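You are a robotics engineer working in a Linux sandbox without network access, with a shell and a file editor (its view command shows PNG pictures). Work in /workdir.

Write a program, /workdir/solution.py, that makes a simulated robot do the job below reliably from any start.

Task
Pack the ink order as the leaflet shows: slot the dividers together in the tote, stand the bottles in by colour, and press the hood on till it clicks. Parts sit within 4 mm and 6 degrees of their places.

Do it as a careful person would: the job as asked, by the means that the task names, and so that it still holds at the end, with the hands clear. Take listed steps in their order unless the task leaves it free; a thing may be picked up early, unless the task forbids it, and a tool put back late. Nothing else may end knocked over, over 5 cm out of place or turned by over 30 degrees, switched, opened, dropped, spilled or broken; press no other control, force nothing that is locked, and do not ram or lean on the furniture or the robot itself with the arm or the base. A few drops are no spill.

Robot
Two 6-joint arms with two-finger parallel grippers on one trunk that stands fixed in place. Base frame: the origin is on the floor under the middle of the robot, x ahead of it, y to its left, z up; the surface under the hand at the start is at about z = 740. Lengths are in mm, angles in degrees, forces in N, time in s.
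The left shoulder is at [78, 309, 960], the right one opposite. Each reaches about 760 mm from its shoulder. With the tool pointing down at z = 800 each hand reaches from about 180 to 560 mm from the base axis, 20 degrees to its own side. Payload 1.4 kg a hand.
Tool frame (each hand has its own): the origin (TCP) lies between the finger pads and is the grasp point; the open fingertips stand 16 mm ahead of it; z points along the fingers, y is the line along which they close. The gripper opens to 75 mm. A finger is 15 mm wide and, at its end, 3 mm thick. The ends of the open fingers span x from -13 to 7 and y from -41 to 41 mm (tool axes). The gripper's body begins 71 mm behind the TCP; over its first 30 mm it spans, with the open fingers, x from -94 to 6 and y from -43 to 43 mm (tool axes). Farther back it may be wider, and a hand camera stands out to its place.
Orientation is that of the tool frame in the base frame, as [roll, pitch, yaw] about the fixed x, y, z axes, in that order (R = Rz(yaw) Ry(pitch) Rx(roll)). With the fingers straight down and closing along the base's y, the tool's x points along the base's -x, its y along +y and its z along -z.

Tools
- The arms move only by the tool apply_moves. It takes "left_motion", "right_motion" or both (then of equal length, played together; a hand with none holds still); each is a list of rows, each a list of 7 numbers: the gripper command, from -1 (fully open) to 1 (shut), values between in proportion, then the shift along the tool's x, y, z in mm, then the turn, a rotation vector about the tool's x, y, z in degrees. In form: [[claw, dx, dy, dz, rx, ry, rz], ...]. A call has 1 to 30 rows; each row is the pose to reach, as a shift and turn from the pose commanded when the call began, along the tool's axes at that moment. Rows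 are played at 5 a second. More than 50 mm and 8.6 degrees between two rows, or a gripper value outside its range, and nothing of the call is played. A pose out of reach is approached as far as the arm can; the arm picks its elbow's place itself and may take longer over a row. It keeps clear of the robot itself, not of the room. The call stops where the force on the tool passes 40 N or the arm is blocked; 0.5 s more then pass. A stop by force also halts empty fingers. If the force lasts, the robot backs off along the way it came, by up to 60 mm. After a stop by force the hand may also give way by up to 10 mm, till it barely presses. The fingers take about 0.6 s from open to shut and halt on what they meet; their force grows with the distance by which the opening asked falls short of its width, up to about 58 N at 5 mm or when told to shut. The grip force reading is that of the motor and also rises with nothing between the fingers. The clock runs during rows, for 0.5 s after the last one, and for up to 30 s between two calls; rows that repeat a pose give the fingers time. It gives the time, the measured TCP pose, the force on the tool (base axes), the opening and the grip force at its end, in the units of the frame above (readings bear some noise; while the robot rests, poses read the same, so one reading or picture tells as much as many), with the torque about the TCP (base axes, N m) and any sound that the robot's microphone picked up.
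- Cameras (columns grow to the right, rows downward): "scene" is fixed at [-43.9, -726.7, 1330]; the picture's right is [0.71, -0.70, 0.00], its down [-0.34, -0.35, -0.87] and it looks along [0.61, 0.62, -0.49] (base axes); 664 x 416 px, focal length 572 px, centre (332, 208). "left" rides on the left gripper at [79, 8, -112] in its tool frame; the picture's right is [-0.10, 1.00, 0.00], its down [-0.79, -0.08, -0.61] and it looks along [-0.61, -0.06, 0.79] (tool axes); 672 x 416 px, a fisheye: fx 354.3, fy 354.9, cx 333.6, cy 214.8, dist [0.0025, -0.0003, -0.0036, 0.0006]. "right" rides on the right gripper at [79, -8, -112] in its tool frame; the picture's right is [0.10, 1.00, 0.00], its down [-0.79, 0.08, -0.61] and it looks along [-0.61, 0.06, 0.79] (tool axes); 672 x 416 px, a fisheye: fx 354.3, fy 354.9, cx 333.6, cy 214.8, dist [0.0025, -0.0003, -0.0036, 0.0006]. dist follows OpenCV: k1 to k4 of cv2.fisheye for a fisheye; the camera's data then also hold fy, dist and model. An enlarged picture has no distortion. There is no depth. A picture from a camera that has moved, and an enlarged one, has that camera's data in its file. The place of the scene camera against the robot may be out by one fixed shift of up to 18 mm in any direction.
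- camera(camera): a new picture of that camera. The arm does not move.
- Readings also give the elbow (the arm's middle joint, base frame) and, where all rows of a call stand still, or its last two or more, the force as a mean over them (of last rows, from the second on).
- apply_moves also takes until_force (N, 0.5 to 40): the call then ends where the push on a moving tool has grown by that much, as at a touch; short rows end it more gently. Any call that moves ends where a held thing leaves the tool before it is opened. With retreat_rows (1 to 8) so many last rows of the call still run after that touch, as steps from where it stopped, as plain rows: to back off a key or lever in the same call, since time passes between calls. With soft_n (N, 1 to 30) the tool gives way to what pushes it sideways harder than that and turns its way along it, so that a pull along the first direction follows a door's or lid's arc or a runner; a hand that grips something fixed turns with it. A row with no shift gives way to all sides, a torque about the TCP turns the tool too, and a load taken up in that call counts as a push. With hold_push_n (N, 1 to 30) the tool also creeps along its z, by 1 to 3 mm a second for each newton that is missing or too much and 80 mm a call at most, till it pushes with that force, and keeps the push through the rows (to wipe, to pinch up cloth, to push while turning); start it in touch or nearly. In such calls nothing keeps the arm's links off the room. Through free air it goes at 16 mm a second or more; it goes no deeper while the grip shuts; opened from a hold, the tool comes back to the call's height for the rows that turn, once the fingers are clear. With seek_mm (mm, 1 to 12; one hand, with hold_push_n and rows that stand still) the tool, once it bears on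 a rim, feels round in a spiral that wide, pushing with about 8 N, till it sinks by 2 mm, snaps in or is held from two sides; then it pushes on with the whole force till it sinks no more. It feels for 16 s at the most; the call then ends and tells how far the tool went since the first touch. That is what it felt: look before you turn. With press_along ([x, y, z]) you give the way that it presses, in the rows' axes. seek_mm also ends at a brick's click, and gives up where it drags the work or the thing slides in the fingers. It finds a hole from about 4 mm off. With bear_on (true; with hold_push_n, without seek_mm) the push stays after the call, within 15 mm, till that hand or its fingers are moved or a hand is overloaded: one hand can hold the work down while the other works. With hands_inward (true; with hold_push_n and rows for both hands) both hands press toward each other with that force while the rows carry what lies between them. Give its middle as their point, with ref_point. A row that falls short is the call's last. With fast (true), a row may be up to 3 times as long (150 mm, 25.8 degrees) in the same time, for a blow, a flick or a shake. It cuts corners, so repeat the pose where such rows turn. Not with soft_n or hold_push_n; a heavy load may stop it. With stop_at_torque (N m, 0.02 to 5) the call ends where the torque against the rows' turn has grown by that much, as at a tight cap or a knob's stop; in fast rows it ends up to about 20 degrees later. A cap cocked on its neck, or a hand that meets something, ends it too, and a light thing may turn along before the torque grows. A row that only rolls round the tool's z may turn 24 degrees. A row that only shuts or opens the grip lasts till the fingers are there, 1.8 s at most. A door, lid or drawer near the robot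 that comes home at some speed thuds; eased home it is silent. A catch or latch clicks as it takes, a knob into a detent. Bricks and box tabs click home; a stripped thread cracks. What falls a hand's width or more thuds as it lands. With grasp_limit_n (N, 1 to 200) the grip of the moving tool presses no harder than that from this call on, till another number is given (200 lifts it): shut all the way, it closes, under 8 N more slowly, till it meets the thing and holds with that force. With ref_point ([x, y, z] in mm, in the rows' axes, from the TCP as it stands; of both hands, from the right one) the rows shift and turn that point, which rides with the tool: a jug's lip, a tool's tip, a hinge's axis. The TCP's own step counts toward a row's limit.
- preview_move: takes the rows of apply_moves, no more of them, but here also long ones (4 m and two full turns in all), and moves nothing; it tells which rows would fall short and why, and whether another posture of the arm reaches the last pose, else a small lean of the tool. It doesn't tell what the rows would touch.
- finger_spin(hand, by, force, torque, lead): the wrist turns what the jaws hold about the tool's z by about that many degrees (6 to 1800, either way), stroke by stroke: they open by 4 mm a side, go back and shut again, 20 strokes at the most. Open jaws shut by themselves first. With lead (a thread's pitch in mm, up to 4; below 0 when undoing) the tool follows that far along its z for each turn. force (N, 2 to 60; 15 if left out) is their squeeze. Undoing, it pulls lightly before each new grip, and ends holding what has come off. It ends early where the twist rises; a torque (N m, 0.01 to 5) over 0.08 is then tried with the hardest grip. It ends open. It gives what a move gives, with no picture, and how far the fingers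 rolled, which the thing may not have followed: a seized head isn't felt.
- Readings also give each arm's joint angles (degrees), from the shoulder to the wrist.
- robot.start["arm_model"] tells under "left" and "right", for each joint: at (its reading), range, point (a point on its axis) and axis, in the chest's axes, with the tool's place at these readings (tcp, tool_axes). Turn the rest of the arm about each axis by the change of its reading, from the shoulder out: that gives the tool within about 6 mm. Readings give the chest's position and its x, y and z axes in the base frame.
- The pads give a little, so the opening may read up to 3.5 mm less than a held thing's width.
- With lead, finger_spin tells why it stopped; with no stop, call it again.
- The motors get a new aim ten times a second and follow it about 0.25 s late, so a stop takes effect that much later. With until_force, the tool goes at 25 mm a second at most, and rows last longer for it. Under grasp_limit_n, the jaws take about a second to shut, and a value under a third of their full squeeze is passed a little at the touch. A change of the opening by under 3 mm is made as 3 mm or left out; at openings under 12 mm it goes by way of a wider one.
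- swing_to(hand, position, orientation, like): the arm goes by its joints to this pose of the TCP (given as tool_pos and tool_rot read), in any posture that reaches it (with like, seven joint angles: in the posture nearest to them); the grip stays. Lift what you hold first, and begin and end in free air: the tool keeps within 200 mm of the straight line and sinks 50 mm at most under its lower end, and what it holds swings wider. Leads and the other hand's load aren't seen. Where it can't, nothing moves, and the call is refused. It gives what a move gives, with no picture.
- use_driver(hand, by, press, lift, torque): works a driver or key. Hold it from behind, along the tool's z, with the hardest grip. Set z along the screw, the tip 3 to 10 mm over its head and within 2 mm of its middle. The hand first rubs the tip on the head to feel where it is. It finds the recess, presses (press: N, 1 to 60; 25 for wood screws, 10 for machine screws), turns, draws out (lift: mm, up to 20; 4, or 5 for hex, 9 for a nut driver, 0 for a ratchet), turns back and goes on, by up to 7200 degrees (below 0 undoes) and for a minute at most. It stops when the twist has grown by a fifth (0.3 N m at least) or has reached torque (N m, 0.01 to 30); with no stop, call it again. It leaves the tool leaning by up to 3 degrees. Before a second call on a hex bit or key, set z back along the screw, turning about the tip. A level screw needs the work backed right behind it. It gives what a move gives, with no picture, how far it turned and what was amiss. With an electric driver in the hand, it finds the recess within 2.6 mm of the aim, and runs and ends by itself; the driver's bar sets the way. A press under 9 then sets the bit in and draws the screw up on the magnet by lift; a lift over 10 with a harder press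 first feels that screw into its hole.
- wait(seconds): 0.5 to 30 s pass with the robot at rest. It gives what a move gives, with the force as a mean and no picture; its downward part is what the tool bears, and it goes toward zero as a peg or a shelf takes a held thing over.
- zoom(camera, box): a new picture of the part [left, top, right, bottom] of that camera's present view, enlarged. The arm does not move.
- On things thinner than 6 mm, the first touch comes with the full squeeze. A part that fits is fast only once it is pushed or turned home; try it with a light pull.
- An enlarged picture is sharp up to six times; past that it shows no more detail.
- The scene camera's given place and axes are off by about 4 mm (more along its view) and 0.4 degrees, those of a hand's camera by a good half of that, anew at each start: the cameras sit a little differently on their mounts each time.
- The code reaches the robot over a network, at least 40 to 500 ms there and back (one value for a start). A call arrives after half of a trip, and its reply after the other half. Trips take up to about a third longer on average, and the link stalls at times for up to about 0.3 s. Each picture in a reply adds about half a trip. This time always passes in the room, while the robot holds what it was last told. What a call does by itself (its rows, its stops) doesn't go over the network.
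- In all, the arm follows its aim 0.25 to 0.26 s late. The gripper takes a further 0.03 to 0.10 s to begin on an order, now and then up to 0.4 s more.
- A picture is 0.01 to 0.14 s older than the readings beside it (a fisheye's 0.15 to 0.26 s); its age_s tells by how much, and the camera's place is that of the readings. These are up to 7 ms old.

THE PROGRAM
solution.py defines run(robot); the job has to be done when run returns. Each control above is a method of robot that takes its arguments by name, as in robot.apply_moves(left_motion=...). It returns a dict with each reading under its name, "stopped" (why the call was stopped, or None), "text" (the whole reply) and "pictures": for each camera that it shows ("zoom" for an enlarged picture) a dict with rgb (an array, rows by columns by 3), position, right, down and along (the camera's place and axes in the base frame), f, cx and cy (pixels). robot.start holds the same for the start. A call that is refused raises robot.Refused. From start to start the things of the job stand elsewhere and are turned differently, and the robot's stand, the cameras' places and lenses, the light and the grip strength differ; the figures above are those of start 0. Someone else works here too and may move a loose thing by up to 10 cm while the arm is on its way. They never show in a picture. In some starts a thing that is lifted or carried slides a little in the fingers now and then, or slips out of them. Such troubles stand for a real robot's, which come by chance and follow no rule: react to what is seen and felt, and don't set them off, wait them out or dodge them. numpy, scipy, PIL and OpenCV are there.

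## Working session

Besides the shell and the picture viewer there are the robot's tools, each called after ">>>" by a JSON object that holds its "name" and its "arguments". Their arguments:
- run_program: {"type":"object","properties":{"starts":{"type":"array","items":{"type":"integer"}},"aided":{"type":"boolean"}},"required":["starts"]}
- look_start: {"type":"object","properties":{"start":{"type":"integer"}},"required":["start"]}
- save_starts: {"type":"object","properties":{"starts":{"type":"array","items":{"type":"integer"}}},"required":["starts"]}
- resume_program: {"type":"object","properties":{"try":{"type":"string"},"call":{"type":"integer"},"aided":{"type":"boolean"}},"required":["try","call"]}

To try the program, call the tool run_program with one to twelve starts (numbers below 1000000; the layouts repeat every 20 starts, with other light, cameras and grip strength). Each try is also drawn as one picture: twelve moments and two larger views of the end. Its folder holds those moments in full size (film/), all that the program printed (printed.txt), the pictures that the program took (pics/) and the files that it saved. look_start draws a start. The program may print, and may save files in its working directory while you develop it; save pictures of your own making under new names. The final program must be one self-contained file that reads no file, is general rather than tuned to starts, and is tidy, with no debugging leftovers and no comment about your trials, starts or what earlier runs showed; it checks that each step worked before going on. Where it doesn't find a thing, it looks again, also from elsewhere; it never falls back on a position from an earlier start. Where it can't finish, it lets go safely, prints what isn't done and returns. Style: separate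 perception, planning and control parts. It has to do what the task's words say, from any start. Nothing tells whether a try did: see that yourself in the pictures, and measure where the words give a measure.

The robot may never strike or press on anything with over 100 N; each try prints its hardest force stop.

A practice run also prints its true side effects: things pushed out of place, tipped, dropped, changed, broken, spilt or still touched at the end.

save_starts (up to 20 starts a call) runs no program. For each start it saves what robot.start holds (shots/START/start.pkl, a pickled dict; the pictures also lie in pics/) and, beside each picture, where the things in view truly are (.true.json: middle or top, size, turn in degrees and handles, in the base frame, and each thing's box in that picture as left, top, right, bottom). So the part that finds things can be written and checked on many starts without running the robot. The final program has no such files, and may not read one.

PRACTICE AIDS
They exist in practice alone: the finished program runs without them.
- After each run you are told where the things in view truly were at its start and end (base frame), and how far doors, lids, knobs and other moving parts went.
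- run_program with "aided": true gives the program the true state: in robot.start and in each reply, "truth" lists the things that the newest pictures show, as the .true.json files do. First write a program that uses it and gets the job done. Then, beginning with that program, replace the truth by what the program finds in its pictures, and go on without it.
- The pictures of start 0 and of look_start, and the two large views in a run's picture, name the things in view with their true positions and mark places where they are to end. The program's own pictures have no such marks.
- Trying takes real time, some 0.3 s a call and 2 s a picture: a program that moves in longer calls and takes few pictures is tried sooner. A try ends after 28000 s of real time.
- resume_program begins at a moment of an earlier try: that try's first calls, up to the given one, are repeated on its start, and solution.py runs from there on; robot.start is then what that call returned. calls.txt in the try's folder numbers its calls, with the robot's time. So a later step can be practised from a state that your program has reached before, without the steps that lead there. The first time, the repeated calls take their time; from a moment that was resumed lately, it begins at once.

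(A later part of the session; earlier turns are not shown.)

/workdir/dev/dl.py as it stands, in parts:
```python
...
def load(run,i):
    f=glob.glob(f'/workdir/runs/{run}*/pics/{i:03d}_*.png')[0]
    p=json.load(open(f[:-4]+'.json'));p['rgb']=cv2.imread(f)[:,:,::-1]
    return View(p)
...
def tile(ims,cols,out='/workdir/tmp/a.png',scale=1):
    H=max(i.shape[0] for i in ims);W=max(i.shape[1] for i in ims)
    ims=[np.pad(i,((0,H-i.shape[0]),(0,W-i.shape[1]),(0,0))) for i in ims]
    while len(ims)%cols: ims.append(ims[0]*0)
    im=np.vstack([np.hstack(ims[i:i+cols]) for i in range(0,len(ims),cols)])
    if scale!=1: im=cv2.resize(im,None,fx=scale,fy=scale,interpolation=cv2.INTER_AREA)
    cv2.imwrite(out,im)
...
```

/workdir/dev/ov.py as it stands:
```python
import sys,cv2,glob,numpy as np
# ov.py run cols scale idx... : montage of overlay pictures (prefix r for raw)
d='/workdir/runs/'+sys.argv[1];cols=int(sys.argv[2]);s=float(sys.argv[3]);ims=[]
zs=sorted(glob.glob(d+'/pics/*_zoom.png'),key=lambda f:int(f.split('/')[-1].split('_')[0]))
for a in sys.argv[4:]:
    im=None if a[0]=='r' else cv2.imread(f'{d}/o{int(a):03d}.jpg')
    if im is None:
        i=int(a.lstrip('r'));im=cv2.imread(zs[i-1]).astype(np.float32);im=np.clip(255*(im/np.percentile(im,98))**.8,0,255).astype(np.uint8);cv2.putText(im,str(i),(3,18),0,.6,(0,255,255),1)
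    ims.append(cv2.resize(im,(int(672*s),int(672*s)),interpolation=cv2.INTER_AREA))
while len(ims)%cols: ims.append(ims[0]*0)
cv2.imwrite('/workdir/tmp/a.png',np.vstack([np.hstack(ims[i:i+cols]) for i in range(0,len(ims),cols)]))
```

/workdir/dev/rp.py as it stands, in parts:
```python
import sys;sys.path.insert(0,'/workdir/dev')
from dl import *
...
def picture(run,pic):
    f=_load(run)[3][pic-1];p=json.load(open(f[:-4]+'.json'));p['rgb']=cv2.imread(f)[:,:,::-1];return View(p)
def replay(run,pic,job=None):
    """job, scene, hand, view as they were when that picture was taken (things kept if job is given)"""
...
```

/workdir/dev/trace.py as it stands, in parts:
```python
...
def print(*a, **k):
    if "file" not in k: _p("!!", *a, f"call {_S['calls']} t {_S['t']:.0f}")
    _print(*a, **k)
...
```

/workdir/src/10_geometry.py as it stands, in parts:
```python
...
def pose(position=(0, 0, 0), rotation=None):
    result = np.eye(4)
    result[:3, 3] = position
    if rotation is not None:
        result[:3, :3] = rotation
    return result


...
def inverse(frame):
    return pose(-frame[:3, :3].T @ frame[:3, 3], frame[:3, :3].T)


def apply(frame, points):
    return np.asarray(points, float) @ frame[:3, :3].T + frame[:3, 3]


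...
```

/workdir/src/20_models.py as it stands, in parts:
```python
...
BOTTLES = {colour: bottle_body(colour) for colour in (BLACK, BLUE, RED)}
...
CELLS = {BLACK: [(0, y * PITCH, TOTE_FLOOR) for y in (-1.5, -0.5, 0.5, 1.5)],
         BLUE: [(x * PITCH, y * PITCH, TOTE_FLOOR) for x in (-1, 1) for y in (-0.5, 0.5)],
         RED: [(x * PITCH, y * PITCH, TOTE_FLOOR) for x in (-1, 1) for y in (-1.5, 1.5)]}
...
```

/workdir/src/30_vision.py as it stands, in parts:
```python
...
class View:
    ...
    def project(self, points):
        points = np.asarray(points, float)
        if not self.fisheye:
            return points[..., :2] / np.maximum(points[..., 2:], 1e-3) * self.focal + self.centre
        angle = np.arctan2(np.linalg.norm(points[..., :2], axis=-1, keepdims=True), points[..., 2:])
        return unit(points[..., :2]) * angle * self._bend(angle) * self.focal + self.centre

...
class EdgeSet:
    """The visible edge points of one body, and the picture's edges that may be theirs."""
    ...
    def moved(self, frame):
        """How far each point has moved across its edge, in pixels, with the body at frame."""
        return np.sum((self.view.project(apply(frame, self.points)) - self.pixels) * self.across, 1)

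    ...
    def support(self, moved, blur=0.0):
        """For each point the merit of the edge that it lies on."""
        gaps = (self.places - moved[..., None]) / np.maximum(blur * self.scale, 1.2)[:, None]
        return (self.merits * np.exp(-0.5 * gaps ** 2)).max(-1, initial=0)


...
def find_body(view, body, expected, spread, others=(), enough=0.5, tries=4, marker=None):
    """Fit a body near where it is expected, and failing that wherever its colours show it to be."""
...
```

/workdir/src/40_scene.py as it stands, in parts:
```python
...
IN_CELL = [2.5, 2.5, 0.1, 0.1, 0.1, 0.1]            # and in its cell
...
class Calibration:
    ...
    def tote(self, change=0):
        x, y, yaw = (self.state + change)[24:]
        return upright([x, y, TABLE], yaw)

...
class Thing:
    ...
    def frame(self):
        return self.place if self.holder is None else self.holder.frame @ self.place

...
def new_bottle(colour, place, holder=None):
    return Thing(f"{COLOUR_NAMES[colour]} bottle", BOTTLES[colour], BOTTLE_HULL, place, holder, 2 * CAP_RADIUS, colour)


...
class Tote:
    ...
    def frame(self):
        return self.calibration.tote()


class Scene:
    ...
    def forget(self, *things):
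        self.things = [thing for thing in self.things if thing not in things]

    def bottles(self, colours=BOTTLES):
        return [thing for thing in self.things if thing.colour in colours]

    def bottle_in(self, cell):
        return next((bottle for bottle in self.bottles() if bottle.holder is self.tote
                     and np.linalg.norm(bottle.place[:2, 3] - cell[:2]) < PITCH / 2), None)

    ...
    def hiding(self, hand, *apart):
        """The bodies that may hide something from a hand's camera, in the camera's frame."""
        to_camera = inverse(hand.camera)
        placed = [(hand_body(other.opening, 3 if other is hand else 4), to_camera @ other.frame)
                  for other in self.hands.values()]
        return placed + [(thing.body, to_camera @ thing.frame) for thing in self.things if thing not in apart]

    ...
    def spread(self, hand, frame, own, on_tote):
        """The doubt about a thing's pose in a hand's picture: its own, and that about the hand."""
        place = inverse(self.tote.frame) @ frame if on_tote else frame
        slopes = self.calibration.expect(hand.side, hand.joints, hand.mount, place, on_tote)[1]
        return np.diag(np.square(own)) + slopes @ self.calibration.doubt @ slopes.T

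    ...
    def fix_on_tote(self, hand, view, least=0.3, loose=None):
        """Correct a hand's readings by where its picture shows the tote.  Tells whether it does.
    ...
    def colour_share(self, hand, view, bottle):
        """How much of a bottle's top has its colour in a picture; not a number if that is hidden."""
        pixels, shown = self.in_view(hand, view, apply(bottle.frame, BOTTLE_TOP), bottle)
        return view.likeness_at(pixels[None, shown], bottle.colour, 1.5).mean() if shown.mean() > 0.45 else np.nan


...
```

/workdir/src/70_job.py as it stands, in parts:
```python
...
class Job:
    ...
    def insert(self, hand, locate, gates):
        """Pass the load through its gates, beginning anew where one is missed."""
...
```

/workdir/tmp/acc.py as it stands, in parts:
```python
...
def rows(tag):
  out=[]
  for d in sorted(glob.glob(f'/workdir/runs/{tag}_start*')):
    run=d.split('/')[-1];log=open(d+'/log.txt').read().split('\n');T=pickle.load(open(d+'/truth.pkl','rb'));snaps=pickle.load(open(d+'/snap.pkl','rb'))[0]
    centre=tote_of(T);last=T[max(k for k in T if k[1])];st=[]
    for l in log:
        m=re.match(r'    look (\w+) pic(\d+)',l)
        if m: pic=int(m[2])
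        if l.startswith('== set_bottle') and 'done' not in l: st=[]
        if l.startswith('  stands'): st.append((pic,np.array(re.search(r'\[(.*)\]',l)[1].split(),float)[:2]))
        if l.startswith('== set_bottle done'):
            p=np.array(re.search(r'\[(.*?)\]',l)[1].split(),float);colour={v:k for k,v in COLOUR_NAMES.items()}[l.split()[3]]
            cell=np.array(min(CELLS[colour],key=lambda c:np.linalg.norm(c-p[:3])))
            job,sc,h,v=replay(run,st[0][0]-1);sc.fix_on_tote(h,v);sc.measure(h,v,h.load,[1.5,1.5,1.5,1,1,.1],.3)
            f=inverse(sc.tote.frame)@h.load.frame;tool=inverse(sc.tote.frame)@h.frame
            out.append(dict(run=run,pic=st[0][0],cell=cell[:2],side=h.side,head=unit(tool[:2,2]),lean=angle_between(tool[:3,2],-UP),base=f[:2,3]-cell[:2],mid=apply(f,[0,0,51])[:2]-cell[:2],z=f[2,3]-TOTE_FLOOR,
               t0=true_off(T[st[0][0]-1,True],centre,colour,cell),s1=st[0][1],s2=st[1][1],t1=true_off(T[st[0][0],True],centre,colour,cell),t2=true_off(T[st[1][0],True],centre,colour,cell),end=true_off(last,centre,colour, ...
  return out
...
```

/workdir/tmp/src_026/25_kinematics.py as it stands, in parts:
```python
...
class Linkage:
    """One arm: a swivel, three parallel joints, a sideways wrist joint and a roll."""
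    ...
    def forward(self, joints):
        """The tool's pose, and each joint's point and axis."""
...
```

```bash
cd /workdir; sed -n 1588p runs/028_start85/log.txt | cut -c130-700; sed -n 1408,1430p runs/028_start81/log.txt | cut -c1-170; grep -n "packed" runs/028_start81/log.txt | cut -c1-150; python - <<'E'
import pickle,numpy as np
s=pickle.load(open('/workdir/shots/0/start.pkl','rb'));m=s['arm_model']['right']
print(np.array(m['range']),m['at']);print(np.round(m['point']))
E
```

```text
ight hand out of reach, approached as far as the arm can: row 3 (row 3: the arm would meet the robot's body; short by 10.0 mm and 0.0 degrees)
!! Setback with the black bottles: the black bottle slipped out of the fingers. call 346 t 705
    play right c347 t708 n9 dq[-0.00 -4.53 -9.70 14.33 0.01 -0.00] lag[-0.03 -1.09 -0.31 0.19 -0.14 -0.23] b56 z151.8 F[-0 0 -1] w0.0 
== let_go call 347 t 708
== inspect_cells call 347 t 708
    play right c349 t713 n16 dq[25.47 -10.46 -7.01 -17.73 1.34 4.83] lag[0.23 -1.01 -0.46 -0.37 0.35 0.38] b49 z239.0 F[-1 -0 -0] w0.0 
    look right pic151 f301
      fit tote s0.60 n1411 d[1.7 2.2 2.4 0.4 -0.7 -0.2] 0.6s
      fit rack s0.31 n56 d[-2.0 0.4 -0.1 -0.0 -0.0 -0.0] 0.1s
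      fit rack s0.59 n59 d[-0.4 1.8 0.1 -0.0 -0.0 0.0] 0.0s
      fit rack s0.43 n50 d[-0.8 -1.4 -0.2 -0.0 0.0 -0.0] 0.0s
  packed bla[-1.2 0.1 0.2] bla[-1.7 0.8 0.1] bla[49.2 -1.4 -0.2]
== survey_bottles call 350 t 713
    play right c351 t718 n16 dq[-30.67 -18.09 19.40 4.92 -3.33 -9.86] lag[-0.27 -0.68 0.32 0.30 -0.41 -0.25] b68 z260.7 F[1 1 -0] w0.0 
    look right pic152 f301
      fit tote s0.66 n1150 d[0.3 -4.1 -3.2 -0.9 -0.4 -0.1] 0.7s
      fit rack s0.72 n156 d[2.9 2.4 -0.1 0.0 -0.3 0.1] 0.0s
      fit rack s0.68 n148 d[2.7 -0.7 0.2 -0.2 -0.3 0.0] 0.0s
      fit rack s0.74 n152 d[2.5 0.5 -0.8 -0.0 -0.3 0.1] 0.0s
      fit rack s0.72 n154 d[3.6 3.0 -1.3 0.2 -0.1 0.1] 0.0s
      fit rack s0.68 n134 d[-0.4 1.5 -0.3 0.7 0.1 0.0] 0.0s
      fit rack s0.32 n105 d[1.6 0.1 0.1 0.1 -0.0 0.0] 0.0s
      fit rack s0.25 n153 d[2.2 1.0 0.6 0.2 0.1 0.0] 0.0s
      fit rack s0.20 n148 d[3.4 1.5 -0.4 0.0 0.0 0.0] 0.0s
674:  packed bla[-1.2 0.1 0.2]
864:  packed bla[-1.2 0.1 0.2]
1214:  packed bla[-1.2 0.1 0.2] bla[-1.7 0.6 0.1]
1418:  packed bla[-1.2 0.1 0.2] bla[-1.7 0.8 0.1] bla[49.2 -1.4 -0.2]
1645:  packed bla[-1.2 0.1 0.2] bla[-1.7 0.5 0.1] bla[49.2 -1.4 -0.2]
1867:  packed bla[-1.2 0.1 0.2] bla[-1.8 0.4 0.1] bla[49.2 -1.4 -0.2]
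2081:  packed bla[-1.2 0.1 0.2] bla[-1.8 -0.3 0.0] bla[49.2 -1.4 -0.2]
[[-148.  173.]
 [ -88.  118.]
 [   0.    0.]
 [   2.  175.]
 [ -88.   88.]
 [   2.  178.]
 [-118.  118.]] [-38.23, 5.34, 0.0, 87.63, 86.42, 90.48, -38.06]
[[  60. -300.  -41.]
 [  76. -312.    0.]
 [  76. -312.    0.]
 [  95. -328.  263.]
 [ 290. -481.  310.]
 [ 321. -506.  236.]
 [ 290. -482.  201.]]
```

```bash
cd /workdir; python dev/ov.py 028_start81 2 1 151 150; python - <<'E'
import sys;sys.path.insert(0,'/workdir/dev')
from rp import *
ims=[]
for pic in(151,):
    job,sc,h,v=replay('028_start81',pic);im=cv2.imread(f'/workdir/runs/028_start81/o{pic}.jpg');g=np.clip(255*(v.rgb[:,:,::-1]/np.percentile(v.rgb,98))**.7,0,255).astype(np.uint8)
    sc.fix_on_tote(h,v);p=v.project(apply(inverse(h.camera)@sc.tote.frame,[0,0,60])).astype(int);print(p,g.shape)
    ims=[cv2.resize(x[max(p[1]-130,0):p[1]+110,p[0]-150:p[0]+150],None,fx=2,fy=2,interpolation=cv2.INTER_CUBIC) for x in(g,im)]
    for cell in itertools.chain(*CELLS.values()):
        print(cell[:2],[round(float(sc.colour_share(h,v,new_bottle(c,pose(cell),sc.tote))),2) for c in BOTTLES])
tile(ims,2)
E
```

```text
[406 450] (672, 672, 3)
(0, -75.0) [0.58, 0.0, 0.0]
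(0, -25.0) [0.6, 0.0, 0.0]
(0, 25.0) [0.81, 0.0, 0.0]
(0, 75.0) [nan, nan, nan]
(-50.0, -25.0) [0.47, 0.0, 0.0]
(-50.0, 25.0) [0.43, 0.0, 0.0]
(50.0, -25.0) [0.35, 0.0, 0.0]
(50.0, 25.0) [0.4, 0.0, 0.0]
(-50.0, -75.0) [0.44, 0.0, 0.0]
(-50.0, 75.0) [0.43, 0.0, 0.0]
(50.0, -75.0) [0.64, 0.0, 0.0]
(50.0, 75.0) [0.19, 0.0, 0.0]
```

View /workdir/tmp/a.png

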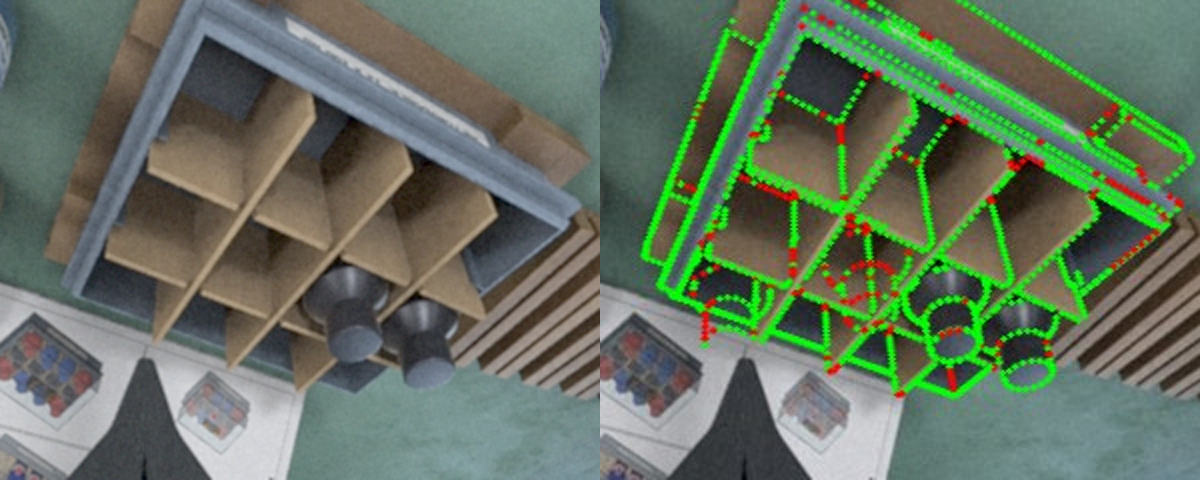

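```bash
cd /workdir; cat > tmp/k8.py <<'E'
# real against empty cells in the views of the tote
import sys;sys.path.insert(0,'/workdir/tmp')
from acc import *
import dl
part=int(sys.argv[1]);out=[]
for d in sorted(glob.glob('/workdir/runs/02[5-8]_start*'))[part::2]:
    run=d.split('/')[-1];log=open(d+'/log.txt').read().split('\n');n=0
    for l in log:
        m=re.match(r'    look (\w+) pic(\d+)',l)
        if m: pic=int(m[2])
        if l.startswith('  packed'):
            n+=1
            if n>4: break
            job,sc,h,v=replay(run,pic)
            sc.forget(*[b for b in sc.bottles() if b.holder is sc.tote and run=='028_start81' and b.place[0,3]>30])
            if not sc.fix_on_tote(h,v): continue
            known=[b for b in sc.bottles() if b.holder is sc.tote]
            if len(re.findall(r'\[',l))!=len(known) and run!='028_start81': continue
            for cell in itertools.chain(*CELLS.values()):
                k=sc.bottle_in(cell)
                for c in BOTTLES:
                    if k and k.colour!=c: continue
                    b=k or new_bottle(c,pose(cell),sc.tote);share=sc.colour_share(h,v,b)
                    if not k and not share>.3: continue
                    oth=sc.hiding(h,b);g=sc.tote.frame@pose(cell)
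                    f=find_body(v,b.body,inverse(h.camera)@g,sc.spread(h,g,IN_CELL,True),oth,tries=1)
                    e=EdgeSet(v,[(b.body,f.frame),*oth],0,1.5,2.0);s=e.support(e.moved(f.frame));z=e.points[:,2]
                    out.append([int(run[:3]),int(run[9:]),pic,c,*cell[:2],k is not None,share,f.support,f.points,*[s[m].mean() if m.any() else np.nan for m in (z>83,z>100,z>67)],(z>83).sum()])
np.save(f'/workdir/tmp/k8_{part}.npy',np.array(out))
E
export OMP_NUM_THREADS=1; time (python tmp/k8.py 0 & python tmp/k8.py 1; wait); python - <<'E'
import numpy as np
np.set_printoptions(precision=2,suppress=True,linewidth=170)
o=np.vstack([np.load(f'/workdir/tmp/k8_{k}.npy') for k in(0,1)])
for c in(6,7,8):
  for real in(1,0):
    m=(o[:,3]==c)&(o[:,6]==real);print(c,real,m.sum(),'nan share',np.isnan(o[m,7]).sum())
    if m.any():
      for j,n in((7,'share'),(8,'sup'),(10,'cap'),(11,'top'),(12,'upper')):print('   ',n,np.nanpercentile(o[m,j],[0,1,5,50] if real else [50,95,99,100]))
E
```

```text
6 1 443 nan share 0
    share [0.47 0.47 0.52 0.91]
    sup [0.36 0.39 0.44 0.56]
    cap [0.36 0.38 0.42 0.55]
    top [0.34 0.37 0.41 0.55]
    upper [0.38 0.41 0.45 0.55]
6 0 211 nan share 0
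    share [0.39 0.6  0.65 0.67]
    sup [0.31 0.4  0.43 0.44]
    cap [0.29 0.44 0.47 0.52]
    top [0.3  0.44 0.51 0.58]
    upper [0.29 0.38 0.41 0.43]
7 1 273 nan share 0
    share [0.5  0.59 0.66 0.8 ]
    sup [0.23 0.26 0.31 0.46]
    cap [0.24 0.27 0.35 0.6 ]
    top [0.31 0.33 0.4  0.6 ]
    upper [0.26 0.27 0.32 0.46]
7 0 0 nan share 0
8 1 119 nan share 0
    share [0.39 0.42 0.47 0.73]
    sup [0.36 0.36 0.42 0.56]
    cap [0.39 0.4  0.42 0.54]
    top [0.24 0.3  0.35 0.49]
    upper [0.37 0.38 0.42 0.56]
8 0 0 nan share 0
real	1m35.658s
user	2m51.565s
sys	0m9.549s
```

```bash
cd /workdir; python - <<'E'
import numpy as np
np.set_printoptions(precision=2,suppress=True,linewidth=170)
o=np.vstack([np.load(f'/workdir/tmp/k8_{k}.npy') for k in(0,1)])
for w in(0.3,.5,1):
  s=o[:,8]+w*o[:,7]
  for c in(6,7,8):
    m=(o[:,3]==c);print(w,c,'real',np.percentile(s[m&(o[:,6]==1)],[0,1,5,50]),'empty',np.percentile(s[m&(o[:,6]==0)],[50,95,99,100]) if c==6 else '')
  gaps=[]
  for key in np.unique(o[:,:3],axis=0):
    m=(o[:,:3]==key).all(1)&(o[:,3]==6)
    if (m&(o[:,6]==0)).any() and (m&(o[:,6]==1)).any(): gaps+=list(s[m&(o[:,6]==1)]-s[m&(o[:,6]==0)].max())
  print('  gap to best empty',len(gaps),np.percentile(gaps,[0,1,5,50]))
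s=o[:,8]+.5*o[:,7];m=(o[:,6]==0);print(o[m][np.argsort(-s[m])[:8],:9])
E
grep -h "out of reach" runs/0[12]*/log.txt | sed 's/.*(row [0-9]*: //; s/;.*//; s/[0-9.]*//g' | sort | uniq -c | sort -rn | head; grep -l "robot's body" runs/0[12]*/log.txt; grep -h "robot's body" runs/0[12]*/log.txt | sed 's/dq.*\] b/b/' | cut -c1-60 | head -40
```

```text
0.3 6 real [0.63 0.66 0.7  0.8 ] empty [0.44 0.56 0.6  0.64]
0.3 7 real [0.49 0.52 0.56 0.7 ] empty 
0.3 8 real [0.52 0.55 0.59 0.78] empty 
  gap to best empty 307 [0.12 0.15 0.2  0.34]
0.5 6 real [0.74 0.78 0.82 0.97] empty [0.51 0.68 0.72 0.78]
0.5 7 real [0.66 0.69 0.71 0.85] empty 
0.5 8 real [0.63 0.64 0.71 0.91] empty 
  gap to best empty 307 [0.11 0.13 0.23 0.42]
1 6 real [1.01 1.03 1.09 1.43] empty [0.7  0.98 1.03 1.11]
1 7 real [0.95 1.02 1.07 1.24] empty 
1 8 real [0.84 0.89 0.97 1.25] empty 
  gap to best empty 307 [0.08 0.12 0.26 0.63]
[[ 27.    70.   195.     6.    50.   -75.     0.     0.67   0.44]
 [ 28.    81.   114.     6.    50.   -75.     0.     0.59   0.44]
 [ 28.    89.   194.     6.    50.   -75.     0.     0.65   0.4 ]
 [ 27.    73.   197.     6.    50.   -75.     0.     0.6    0.42]
 [ 28.    81.   151.     6.    50.   -75.     0.     0.64   0.39]
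 [ 27.    78.   201.     6.    50.   -75.     0.     0.61   0.39]
 [ 26.    69.   174.     6.    50.   -75.     0.     0.59   0.4 ]
 [ 28.    80.   167.     6.    50.   -75.     0.     0.6    0.39]]
     24 the arm would meet the robot's body
      3 the arm can't take that pose from this posture
      1 the arm is stretched
      1 joint  at its end ( is at the shoulder)
runs/028_start85/log.txt
    play right c480 t897 n6 b150 z57.6 F[-1 1 2] w36.8  righ
    play right c482 t899 n18 b150 z57.5 F[0 0 0] w36.8  righ
    play right c484 t901 n18 b150 z57.4 F[0 1 -0] w36.8  rig
    play right c486 t902 n18 b150 z56.9 F[-1 0 1] w36.8  rig
    play right c506 t959 n6 b151 z57.7 F[-0 -0 1] w38.1  rig
    play right c508 t961 n19 b151 z54.3 F[-1 0 1] w38.1  rig
    play right c510 t962 n19 b151 z54.3 F[-1 0 0] w38.1  rig
    play right c512 t964 n19 b151 z54.3 F[0 -1 -0] w38.1  ri
    play right c524 t994 n6 b151 z56.7 F[0 0 1] w38.1  right
    play right c526 t996 n18 b151 z56.6 F[-1 0 1] w38.1  rig
    play right c528 t998 n18 b152 z56.6 F[-0 1 0] w38.1  rig
    play right c530 t999 n18 b151 z56.5 F[1 -0 1] w38.1  rig
    play right c542 t1029 n6 b143 z63.5 F[-1 -0 1] w38.1  ri
    play right c544 t1030 n17 b143 z63.4 F[-0 -1 1] w38.1  r
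    play right c546 t1032 n17 b143 z63.4 F[1 -0 1] w38.1  ri
    play right c548 t1034 n17 b143 z63.3 F[1 -0 1] w38.1  ri
    play right c560 t1063 n6 b143 z64.4 F[-0 -1 1] w38.1  ri
    play right c562 t1065 n17 b143 z63.1 F[-0 -0 0] w38.1  r
    play right c564 t1066 n17 b143 z63.1 F[-1 -0 1] w38.1  r
    play right c566 t1068 n17 b143 z63.0 F[0 -1 -0] w38.1  r
    play right c578 t1098 n6 b143 z65.1 F[-0 -0 1] w38.1  ri
    play right c580 t1100 n17 b144 z63.8 F[0 -0 1] w38.1  ri
    play right c582 t1101 n17 b144 z63.7 F[0 0 1] w38.1  rig
    play right c584 t1103 n17 b144 z63.7 F[-0 0 1] w38.1  ri
```

```bash
cd /workdir; cat > tmp/r1.py <<'E'
import sys;sys.path.insert(0,'/workdir/dev')
from rp import *
rows=[]
for d in sorted(glob.glob('/workdir/runs/02[3-8]_start*')):
    try: ev=pickle.load(open(d+'/ev.pkl','rb'));st=pickle.load(open(d+'/snap.pkl','rb'))[1]
    except Exception: continue
    L={s:Linkage(st,s) for s in('left','right')};lines=[l for l in open(d+'/log.txt') if l.startswith('    play')]
    for e,l in zip([e for e in ev if e[0]=='play'],lines):
        if e[5][2]-L[e[1]].zero[2]<112: continue
        T,P,_=L[e[1]].forward(e[5]);w=apply(T,L[e[1]].wrist);o=L[e[1]].points[0]
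        r=lambda p:np.hypot(*(p-o)[:2])
        rows.append([int(d.split('start')[1]),"body" in l,e[5][2]-L[e[1]].zero[2],r(P[3]),P[3,2],r(w),*w,*T[:3,3],*P[3,:2]])
rows=np.array(rows);np.set_printoptions(precision=0)
print('start blocked bend r_pitch z_pitch r_wrist wrist tcp pitchxy');print(rows[rows[:,1]==1][::4]);ok=rows[(rows[:,1]==0)];ok=ok[np.argsort(ok[:,3])];print(ok[ok[:,0]==85][:24:4]);print(ok[ok[:,0]!=85][:40:4])
E
python tmp/r1.py
```

```text
start blocked bend r_pitch z_pitch r_wrist wrist tcp pitchxy
[[  85.    1.  150.  123. 1047.  150.  203. -344.  978.  239. -332.  810.  178. -336.]
 [  85.    1.  151.  119. 1044.  148.  204. -334.  976.  239. -327.  808.  175. -327.]
 [  85.    1.  151.  117. 1043.  147.  203. -334.  975.  238. -328.  807.  174. -327.]
 [  85.    1.  143.  160. 1047.  176.  219. -376.  975.  242. -340.  808.  204. -369.]
 [  85.    1.  143.  159. 1047.  176.  220. -373.  975.  242. -339.  807.  204. -366.]
 [  85.    1.  143.  158. 1047.  175.  220. -372.  975.  241. -338.  807.  204. -365.]]
[[  85.    0.  134.  116. 1138.  145.  201. -333. 1070.  234. -327.  901.  173. -326.]
 [  85.    0.  152.  118. 1042.  147.  203. -334.  974.  236. -328.  805.  175. -327.]
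 [  85.    0.  148.  122. 1059.  152.  208. -336.  991.  246. -330.  823.  178. -328.]
 [  85.    0.  129.  153. 1139.  170.  215. -369. 1066.  236. -335.  899.  200. -362.]
 [  85.    0.  128.  159. 1139.  174.  218. -374. 1067.  238. -338.  900.  204. -368.]
 [  85.    0.  143.  160. 1046.  176.  219. -375.  974.  241. -339.  807.  204. -368.]]
[[  82.    0.  139.  138. 1097.  191.  248. -335. 1045.  335. -350.  897.  196. -325.]
 [  62.    0.  139.  141. 1094.  194.  251. -334. 1042.  336. -349.  894.  199. -325.]
 [  87.    0.  146.  145. 1047.  194.  253. -316.  991.  330. -324.  838.  204. -312.]
 [  62.    0.  146.  146. 1047.  198.  255. -335.  994.  340. -349.  846.  204. -326.]
 [  62.    0.  125.  147. 1162.  199.  256. -335. 1108.  338. -348.  958.  205. -326.]
 [  74.    0.  147.  148. 1032.  201.  260. -307.  980.  347. -312.  831.  208. -305.]
 [  63.    0.  137.  150. 1098.  199.  252. -353. 1042.  327. -379.  889.  205. -340.]
 [  63.    0.  123.  153. 1166.  201.  253. -356. 1110.  325. -381.  955.  207. -342.]
 [  83.    0.  135.  154. 1104.  200.  252. -356. 1046.  315. -379.  888.  208. -343.]
 [  77.    0.  125.  155. 1156.  204.  262. -275. 1100.  336. -260.  946.  214. -281.]]
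```

```bash
cd /workdir; awk '/== set_hood/{c++} c==1' runs/028_start99/log.txt | grep -v "look\|step want" | cut -c1-175 | head -64
```

```text
== set_hood hood call 594 t 1140
    play left c596 t1148 n31 dq[40.57 42.33 -90.19 71.71 -43.60 -41.02] lag[0.27 0.23 -1.05 -1.23 -1.62 -0.46] b24 z222.2 F[-2 1 -2] w15.5 
    play right c597 t1152 n17 dq[18.11 -11.95 22.28 -42.06 -16.18 -10.29] lag[0.37 -0.78 0.60 -0.61 -0.50 -0.09] b99 z253.9 F[1 -1 1] w39.9 
      fit tote s0.54 n1262 d[-0.1 3.1 -0.6 -0.1 -0.3 0.2] 1.1s
      fit rack s0.64 n324 d[-10.3 0.5 -4.8 -0.6 1.4 -0.1] 0.2s
  hood [-10.9 -6.9 82.8 4.8 7.5 0.8] in hand [82.9 0.1 36.1 -0.5 -106.8 -0.2]
    play right c599 t1157 n14 dq[-20.42 30.59 -37.51 27.31 -28.65 -42.98] lag[-0.21 0.53 -0.63 0.55 -0.62 -0.19] b62 z249.8 F[-2 1 -1] w39.9 
      fit tote s0.59 n1070 d[1.4 -3.8 -1.3 -0.3 -0.3 -0.4] 1.0s
      fit rack s0.55 n308 d[-2.9 -0.2 -3.6 -0.4 -0.2 0.6] 0.2s
  hood [-13.8 -6.6 79.5 4.5 7.4 1.4] in hand [87.2 -0.1 34.3 -1.3 -107.0 -0.2]
    play left c601 t1162 n7 dq[0.95 -0.66 12.30 -14.47 -1.42 1.58] lag[0.34 -0.11 -0.35 -1.83 -1.27 -0.08] b36 z181.1 F[-1 1 -0] w15.5 
      fit tote s0.57 n603 d[0.7 -0.9 0.2 -0.2 -0.2 -0.2] 0.9s
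      fit rack s0.62 n319 d[-1.1 0.1 0.7 -0.6 0.7 0.1] 0.2s
  hood [1.8 -9.5 39.5 4.7 5.9 0.3] in hand [86.9 0.0 33.1 -1.7 -106.3 -0.7]
  gate[103 -78 0] land[-4.3 -6.2 10.0 -2.9 1.6 0.0]
    play left c603 t1166 n4 dq[-0.07 1.26 -0.15 -1.48 -0.62 -1.11] lag[0.15 -0.13 -0.25 -2.49 -1.40 -0.49] b36 z173.0 F[-2 1 -2] w15.5 
      fit tote s0.58 n562 d[0.6 -0.6 -0.4 -0.3 0.1 0.1] 0.9s
      fit rack s0.59 n342 d[0.9 -0.5 0.1 0.0 -0.0 -0.0] 0.2s
  hood [5.1 -5.0 31.6 6.0 5.3 -0.4] in hand [86.5 -0.5 33.9 -1.7 -106.3 -0.7]
  gate[103 -78 0] land[-0.9 -0.7 1.4 -0.8 0.6 -0.5]
    play left c605 t1169 n3 dq[-0.03 1.01 -0.37 0.29 0.00 -0.19] lag[0.11 -0.02 -0.03 -1.70 -0.94 -0.01] b35 z164.2 F[-3 1 -1] w15.5 
      fit tote s0.59 n476 d[0.8 -0.8 -0.1 -0.3 0.0 0.0] 0.8s
      fit rack s0.63 n325 d[0.7 -0.2 0.7 0.1 0.0 -0.1] 0.2s
  hood [4.7 -6.5 23.3 5.4 5.7 -0.6] in hand [85.6 -0.6 34.4 -1.5 -106.3 -0.6]
  gate[103 -78 0] land[-0.7 -0.5 -6.9 -0.6 0.7 -0.6]
  enter True
    play left c607 t1176 n22 dq[-3.40 5.37 -3.29 -7.52 -7.45 8.09] lag[-0.05 1.04 -0.35 -1.76 -0.74 -0.34] b32 z154.6 F[-2 0 1] w15.5 
      fit tote s0.59 n742 d[0.4 -1.4 0.6 -0.3 -0.2 -0.2] 0.9s
      fit rack s0.57 n351 d[-0.5 -0.1 1.1 0.0 0.7 -0.3] 0.2s
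  hood [-0.3 5.5 15.0 1.0 -0.2 -0.5] in hand [84.6 -0.7 33.6 -1.2 -105.6 -0.8]
  feel False [0.4 6.4 3.3 1.0 -0.2 -0.5]
    play left c609 t1179 n5 dq[3.15 -8.55 8.71 2.69 6.91 -5.97] lag[0.31 -1.89 -0.28 -1.02 -0.41 -0.51] b41 z173.1 F[3 -1 -2] w15.5 
      fit tote s0.60 n528 d[0.9 -0.4 -0.1 -0.2 0.0 -0.0] 0.9s
      fit rack s0.57 n335 d[-0.5 0.3 -2.6 -0.6 -0.8 0.5] 0.2s
  hood [3.3 -8.9 30.9 5.1 4.3 0.3] in hand [87.3 -0.5 33.8 -2.0 -106.3 -1.0]
  gate[103 -78 0] land[-1.8 -4.2 3.7 -1.9 -0.3 0.2]
    play left c611 t1182 n3 dq[-0.07 0.02 0.12 -1.59 -0.42 -0.86] lag[0.14 -0.62 -0.52 -1.49 -1.12 -0.48] b41 z176.2 F[1 -0 -1] w15.5 
      fit tote s0.57 n591 d[0.6 -0.6 -0.5 -0.3 0.1 0.1] 0.7s
      fit rack s0.59 n342 d[-0.1 0.2 0.3 0.3 0.1 -0.2] 0.2s
  hood [5.9 -2.1 34.7 7.5 3.6 -0.3] in hand [87.1 -0.3 33.6 -1.7 -106.2 -0.8]
  gate[103 -78 0] land[-0.2 1.4 5.6 0.3 -0.9 -0.3]
    play left c613 t1185 n3 dq[0.02 0.93 0.18 0.28 0.02 -0.07] lag[0.06 0.47 -0.58 -1.57 -0.90 -0.11] b41 z164.7 F[1 0 -2] w15.5 
      fit tote s0.59 n494 d[0.6 -0.6 -0.3 -0.3 0.0 0.1] 0.9s
      fit rack s0.55 n328 d[0.8 0.4 -0.1 -0.1 -0.6 -0.1] 0.2s
  hood [5.1 -5.6 22.8 6.2 3.5 -0.5] in hand [87.0 0.1 34.5 -1.7 -106.8 -0.9]
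  gate[103 -78 0] land[-0.1 -0.1 -4.6 -0.1 -1.4 -0.4]
  enter True
    play left c615 t1192 n21 dq[-2.79 6.98 -8.26 -0.45 -5.27 6.43] lag[-0.11 1.15 -0.86 -1.85 -1.28 -0.46] b33 z152.6 F[-1 0 -0] w15.5 
      fit tote s0.59 n641 d[0.5 -0.9 0.2 -0.3 -0.2 -0.1] 0.9s
      fit rack s0.58 n352 d[0.8 -1.5 1.3 0.3 0.8 -0.1] 0.2s
  hood [-0.5 2.4 11.6 0.7 0.4 0.1] in hand [85.4 -1.4 34.8 -1.3 -106.1 -0.7]
  feel False [-0.7 2.1 0.6 0.7 0.4 0.1]
    play left c617 t1196 n5 dq[3.06 -7.47 6.30 3.86 5.94 -5.95] lag[0.13 -1.99 -0.07 -1.13 -0.38 -0.75] b39 z174.2 F[1 -1 -2] w15.5 
      fit tote s0.60 n509 d[0.9 -0.5 -0.5 -0.3 -0.0 -0.0] 0.9s
      fit rack s0.57 n343 d[-1.3 0.5 -1.2 -0.6 -0.5 0.1] 0.2s
  hood [4.2 -10.7 32.2 4.7 4.6 -0.2] in hand [86.9 -0.9 34.0 -1.9 -106.5 -1.2]
  gate[103 -78 0] land[-1.6 -7.1 4.8 -2.4 0.1 -0.3]
    play left c619 t1199 n3 dq[-0.03 0.11 0.06 -1.53 -0.09 -0.79] lag[0.10 -0.71 -0.46 -1.67 -0.79 -0.83] b39 z176.0 F[-0 0 -2] w15.5 
      fit tote s0.59 n603 d[0.4 -0.3 -0.6 -0.4 -0.0 0.0] 0.8s
      fit rack s0.62 n343 d[0.9 0.6 -0.2 0.6 -0.8 0.1] 0.2s
  hood [7.5 -3.1 34.2 7.2 3.2 -0.4] in hand [86.8 -0.3 34.9 -1.6 -107.4 -0.6]
  gate[103 -78 0] land[1.4 0.3 6.1 0.0 -1.3 -0.3]
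    play left c621 t1202 n3 dq[-0.01 1.40 -0.42 0.69 0.02 -0.45] lag[0.09 0.05 0.02 -1.95 -0.90 0.19] b39 z162.7 F[-3 2 -1] w15.5 
      fit tote s0.60 n473 d[0.4 -0.8 -0.1 -0.3 0.1 0.0] 0.6s
```

```bash
cd /workdir; grep -n "feel \|plan_hood\|^!!" runs/028_start99/log.txt | sed -n '/plan_hood/,$p' | cut -c1-120 | head -24; grep -h "plan_hood" runs/02[5-8]_start[5-9]9/log.txt runs/02*_start19/log.txt; echo; grep -A12 "== set_hood hood" runs/027_start79/log.txt >/dev/null; awk '/== set_hood/{c++} c==1' runs/027_start79/log.txt | grep "hood\|feel\|gate" | head -16 | cut -c1-120; awk '/== set_hood/{c++} c==1' runs/028_start99/log.txt | grep -B4 "feel False" | grep look | head -4
```

```text
1608: plan plan_hood hood left g-18 lean73 cost123 from[561 428] to[592 -60 789] tilt0
1661:  feel False [0.4 6.4 3.3 1.0 -0.2 -0.5]
1688:  feel False [-0.7 2.1 0.6 0.7 0.4 0.1]
1715:  feel False [1.2 6.2 3.0 1.7 -0.0 -0.4]
1742:  feel False [-0.4 1.1 -0.9 0.2 0.6 -0.2]
1744:!! Setback with the hood: the hood did not go in. call 633 t 1229
1784:  feel False [-1.5 6.0 1.0 0.9 -0.1 0.0]
1825:  feel False [-0.7 6.3 1.3 1.2 -0.3 -0.5]
1852:  feel False [1.0 4.2 1.1 0.8 0.3 -0.4]
1879:  feel False [0.6 6.2 3.1 1.6 -0.1 -0.4]
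1881:!! Setback with the hood: the hood did not go in. call 676 t 1320
1921:  feel False [0.9 6.0 1.6 1.2 0.1 -0.3]
1948:  feel False [1.1 5.7 2.3 1.4 0.1 -0.6]
1975:  feel False [0.8 6.2 2.0 1.3 0.4 -0.2]
2002:  feel False [0.5 5.6 1.7 1.1 0.0 -0.2]
2004:!! Setback with the hood: the hood did not go in. call 715 t 1405
2051:  feel False [0.0 5.9 1.6 1.1 -0.1 -0.3]
2078:  feel False [0.6 5.9 2.1 1.4 -0.1 -0.4]
2105:  feel False [0.3 5.8 5.0 1.2 0.6 0.1]
2146:  feel False [0.2 5.8 1.5 1.1 0.4 0.2]
2148:!! Setback with the hood: the hood did not go in. call 760 t 1498
2188:  feel False [8.0 6.6 19.2 2.0 -1.8 -1.0]
2215:  feel False [0.3 5.0 1.0 0.9 0.4 -0.2]
2249:  feel False [0.8 6.0 2.1 1.3 -0.2 -0.2]
 plan plan_hood hood left g0 lean70 cost38 from[523 414] to[541 -21 789] tilt0
 plan plan_hood hood left g-18 lean75 cost122 from[555 425] to[592 -62 789] tilt0
 plan plan_hood hood left g0 lean68 cost38 from[524 412] to[539 -22 789] tilt0
 plan plan_hood hood left g-18 lean73 cost123 from[561 428] to[592 -60 789] tilt0
 plan plan_hood hood left g-18 lean73 cost70 from[553 425] to[590 -58 789] tilt0
 plan plan_hood hood left g-18 lean73 cost69 from[553 425] to[590 -58 789] tilt0

== set_hood hood call 668 t 1369
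  hood [-8.0 -7.7 87.5 6.1 6.8 0.3] in hand [81.3 -2.1 32.1 0.9 -104.3 -0.1]
  hood [-9.3 -8.5 86.3 4.6 6.2 0.9] in hand [83.0 -3.0 31.0 -0.9 -104.8 -1.1]
  hood [0.6 -11.4 39.6 5.2 5.7 0.5] in hand [85.3 -3.2 28.6 -1.2 -104.3 -0.6]
  gate[103 -78 0] land[-5.1 -7.4 9.6 -2.4 1.5 0.3]
  hood [4.0 -4.6 31.9 7.2 5.2 -0.3] in hand [85.4 -4.3 28.9 -1.0 -104.2 -0.6]
  gate[103 -78 0] land[-1.7 0.5 0.2 0.4 0.5 -0.3]
  hood [4.0 -6.9 23.1 6.1 5.5 -0.3] in hand [84.8 -4.6 29.6 -1.1 -104.3 -0.6]
  gate[103 -78 0] land[-0.9 0.0 -7.7 0.1 0.5 -0.3]
  hood [-1.5 -0.2 0.0 -0.9 0.3 -0.3] in hand [83.2 -5.0 30.8 -0.7 -104.2 -1.0]
  feel True [-1.2 0.3 -13.2 -0.9 0.3 -0.3]
    look right pic267 f809
    look right pic271 f814
    look right pic275 f808
    look right pic279 f818
```

```bash
cd /workdir; python - <<'E'
import sys;sys.path.insert(0,'/workdir/dev')
from rp import *
ims=[]
for pic in(266,267):
    v=picture('028_start99',pic);g=np.clip(255*(v.rgb[:,:,::-1]/np.percentile(v.rgb,98))**.8,0,255).astype(np.uint8)
    ims+=[g,cv2.imread(f'/workdir/runs/028_start99/o{pic}.jpg')]
tile(ims,2,scale=.95)
E
```

```text
(no output)
```

View /workdir/tmp/a.png

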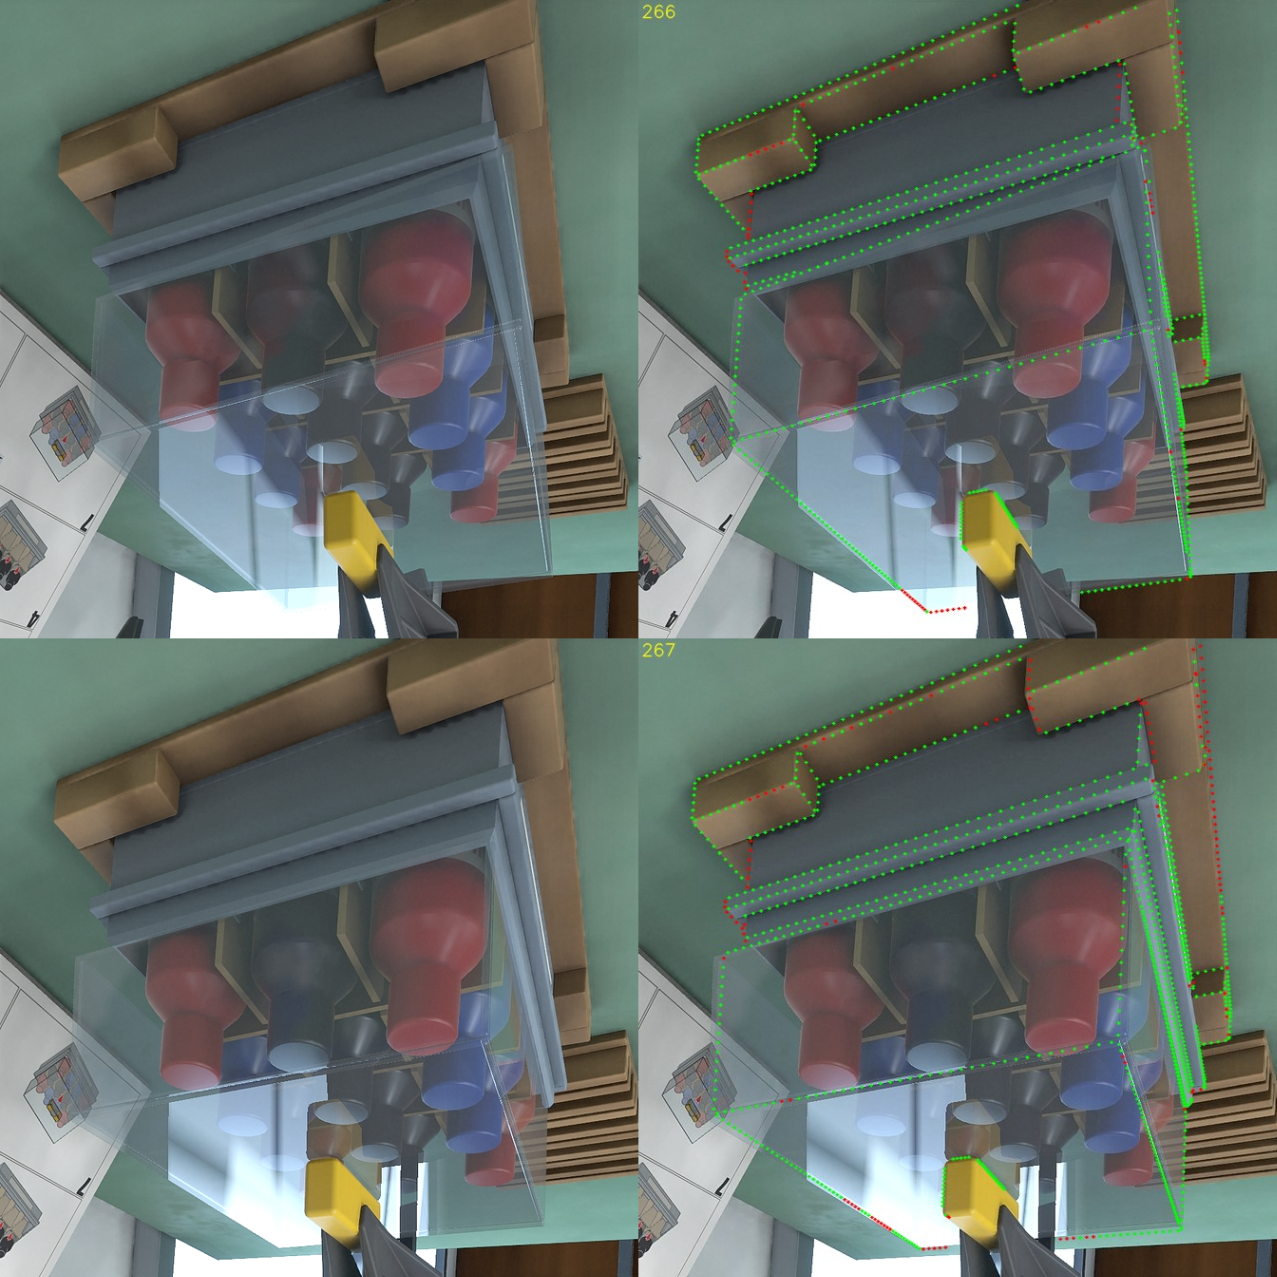

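```bash
cd /workdir; ls dev; cat dev/drop.py; for f in dev/hood*.py dev/res*.py; do [ -f $f ] && { echo "## $f"; cat $f; }; done; sed -n '586,598p' runs/028_start99/calls.txt | cut -c1-120; ls runs | tail -30 | tr '\n' ' '
```

```text
crop.py
dl.py
drop.py
ex1.py
ex2.py
ex3.py
ex4.py
ex5.py
exlib.py
hood1.py
kin.py
ov.py
rp.py
show.py
sub.py
sum.sh
trace.py

# ---- dev: topple bottles by dropping them, then stand them up again ----
def _truth(job):
    r = job.right.robot.camera(camera="scene"); return r.get("truth") or []
def _run(robot):
    job = Job(robot); sc = job.scene; rng = np.random.default_rng(int(abs(robot.start["left_tool_pos"][0] * 977)) % 100000)
    job.persist("survey", job.survey); job.stand(job.left, PARKED)
    for k in range(3):
        def drop():
            job.let_go()
            cands = [b for b in sc.bottles() if b.holder is None and not is_lying(b.frame)]
            b = cands[rng.integers(len(cands))]
            p = plan_bottle(sc, [b], CELLS[BLACK][:2]); job.stand(p.hand.partner, PARKED); job.take_bottle(p); h = p.hand
            goal = turned_about(shifted(h.frame, [*rng.uniform(-25, 25, 2), rng.uniform(-30, 0)]), h.frame[:3, 3], [*rng.normal(0, 9, 2), 0])
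            h.follow(straight_path(h, goal)); job.release(h, 60, None); sc.forget(b); robot.wait(seconds=2); job.get_clear(h)
            _p("!! dropped", b.name, _f(b.frame[:3, 3], 0))
        if not job.persist("drop", drop): break
        def stand_up():
            job.let_go(); job.retrying = True; job.stand(job.left, PARKED); job.survey_bottles()
            for _ in range(8):
                down = [b for b in sc.bottles() if is_lying(b.frame)]
                if not down:
                    if len(sc.bottles()) != 12: raise Failure(f"{len(sc.bottles())} bottles")
                    return
                plans = itertools.chain((plan_raising(sc, b) for b in down), (plan_clearing(sc, b) for b in down))
                p = next((p for p in plans if p.hand), None)
                if p is None: raise Failure("no plan")
                job.stand(p.hand.partner, PARKED); job.take_bottle(p); job.set_down(p.hand, p.goal)
                if p.thing in down: job.stand(job.left, PARKED); job.survey_bottles()
            raise Failure("too many")
        ok = job.persist("stand up", stand_up); print("round", k, ok)
        if not ok: break
    job.persist("withdraw", job.withdraw)
## dev/hood1.py


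def _do(self):
    self.survey()
    sc = self.scene; hood = sc.hood; plan = plan_hood(sc); hand = plan.hand; w = hand.partner
    _p(" plan", _plan(plan))
    self.stand(w, PARKED)
    _r = self.rise
    self.rise = lambda h, z, *a: _r(h, 150 if z == 110 else z, *a)
    self.take_hood(hood, plan)
    self.set_hood(hood, plan)
    self.watch(w, hood)
    self.press_hood(hood)
    self.stand(self.left, PARKED)
    for pl in HOOD_WATCH:
        self.stand_by_tote(w, pl); self.watch(w, hood)
Job.do = _do
586 1128.5 s apply_moves
587 1129.7 s apply_moves
588 1130.0 s zoom
589 1132.5 s apply_moves
590 1133.7 s apply_moves
591 1134.9 s apply_moves
592 1136.2 s apply_moves
593 1139.7 s apply_moves
594 1146.7 s apply_moves
595 1147.7 s apply_moves
596 1151.9 s apply_moves
597 1152.1 s zoom
598 1157.4 s apply_moves
026_start70 026_start72 026_start74 026_start75 026_start76 026_start77 027_start61 027_start62 027_start63 027_start70 027_start71 027_start72 027_start73 027_start74 027_start75 027_start76 027_start78 027_start79 028_start80 028_start81 028_start82 028_start83 028_start84 028_start85 028_start86 028_start87 028_start88 028_start89 028_start95 028_start99 
```

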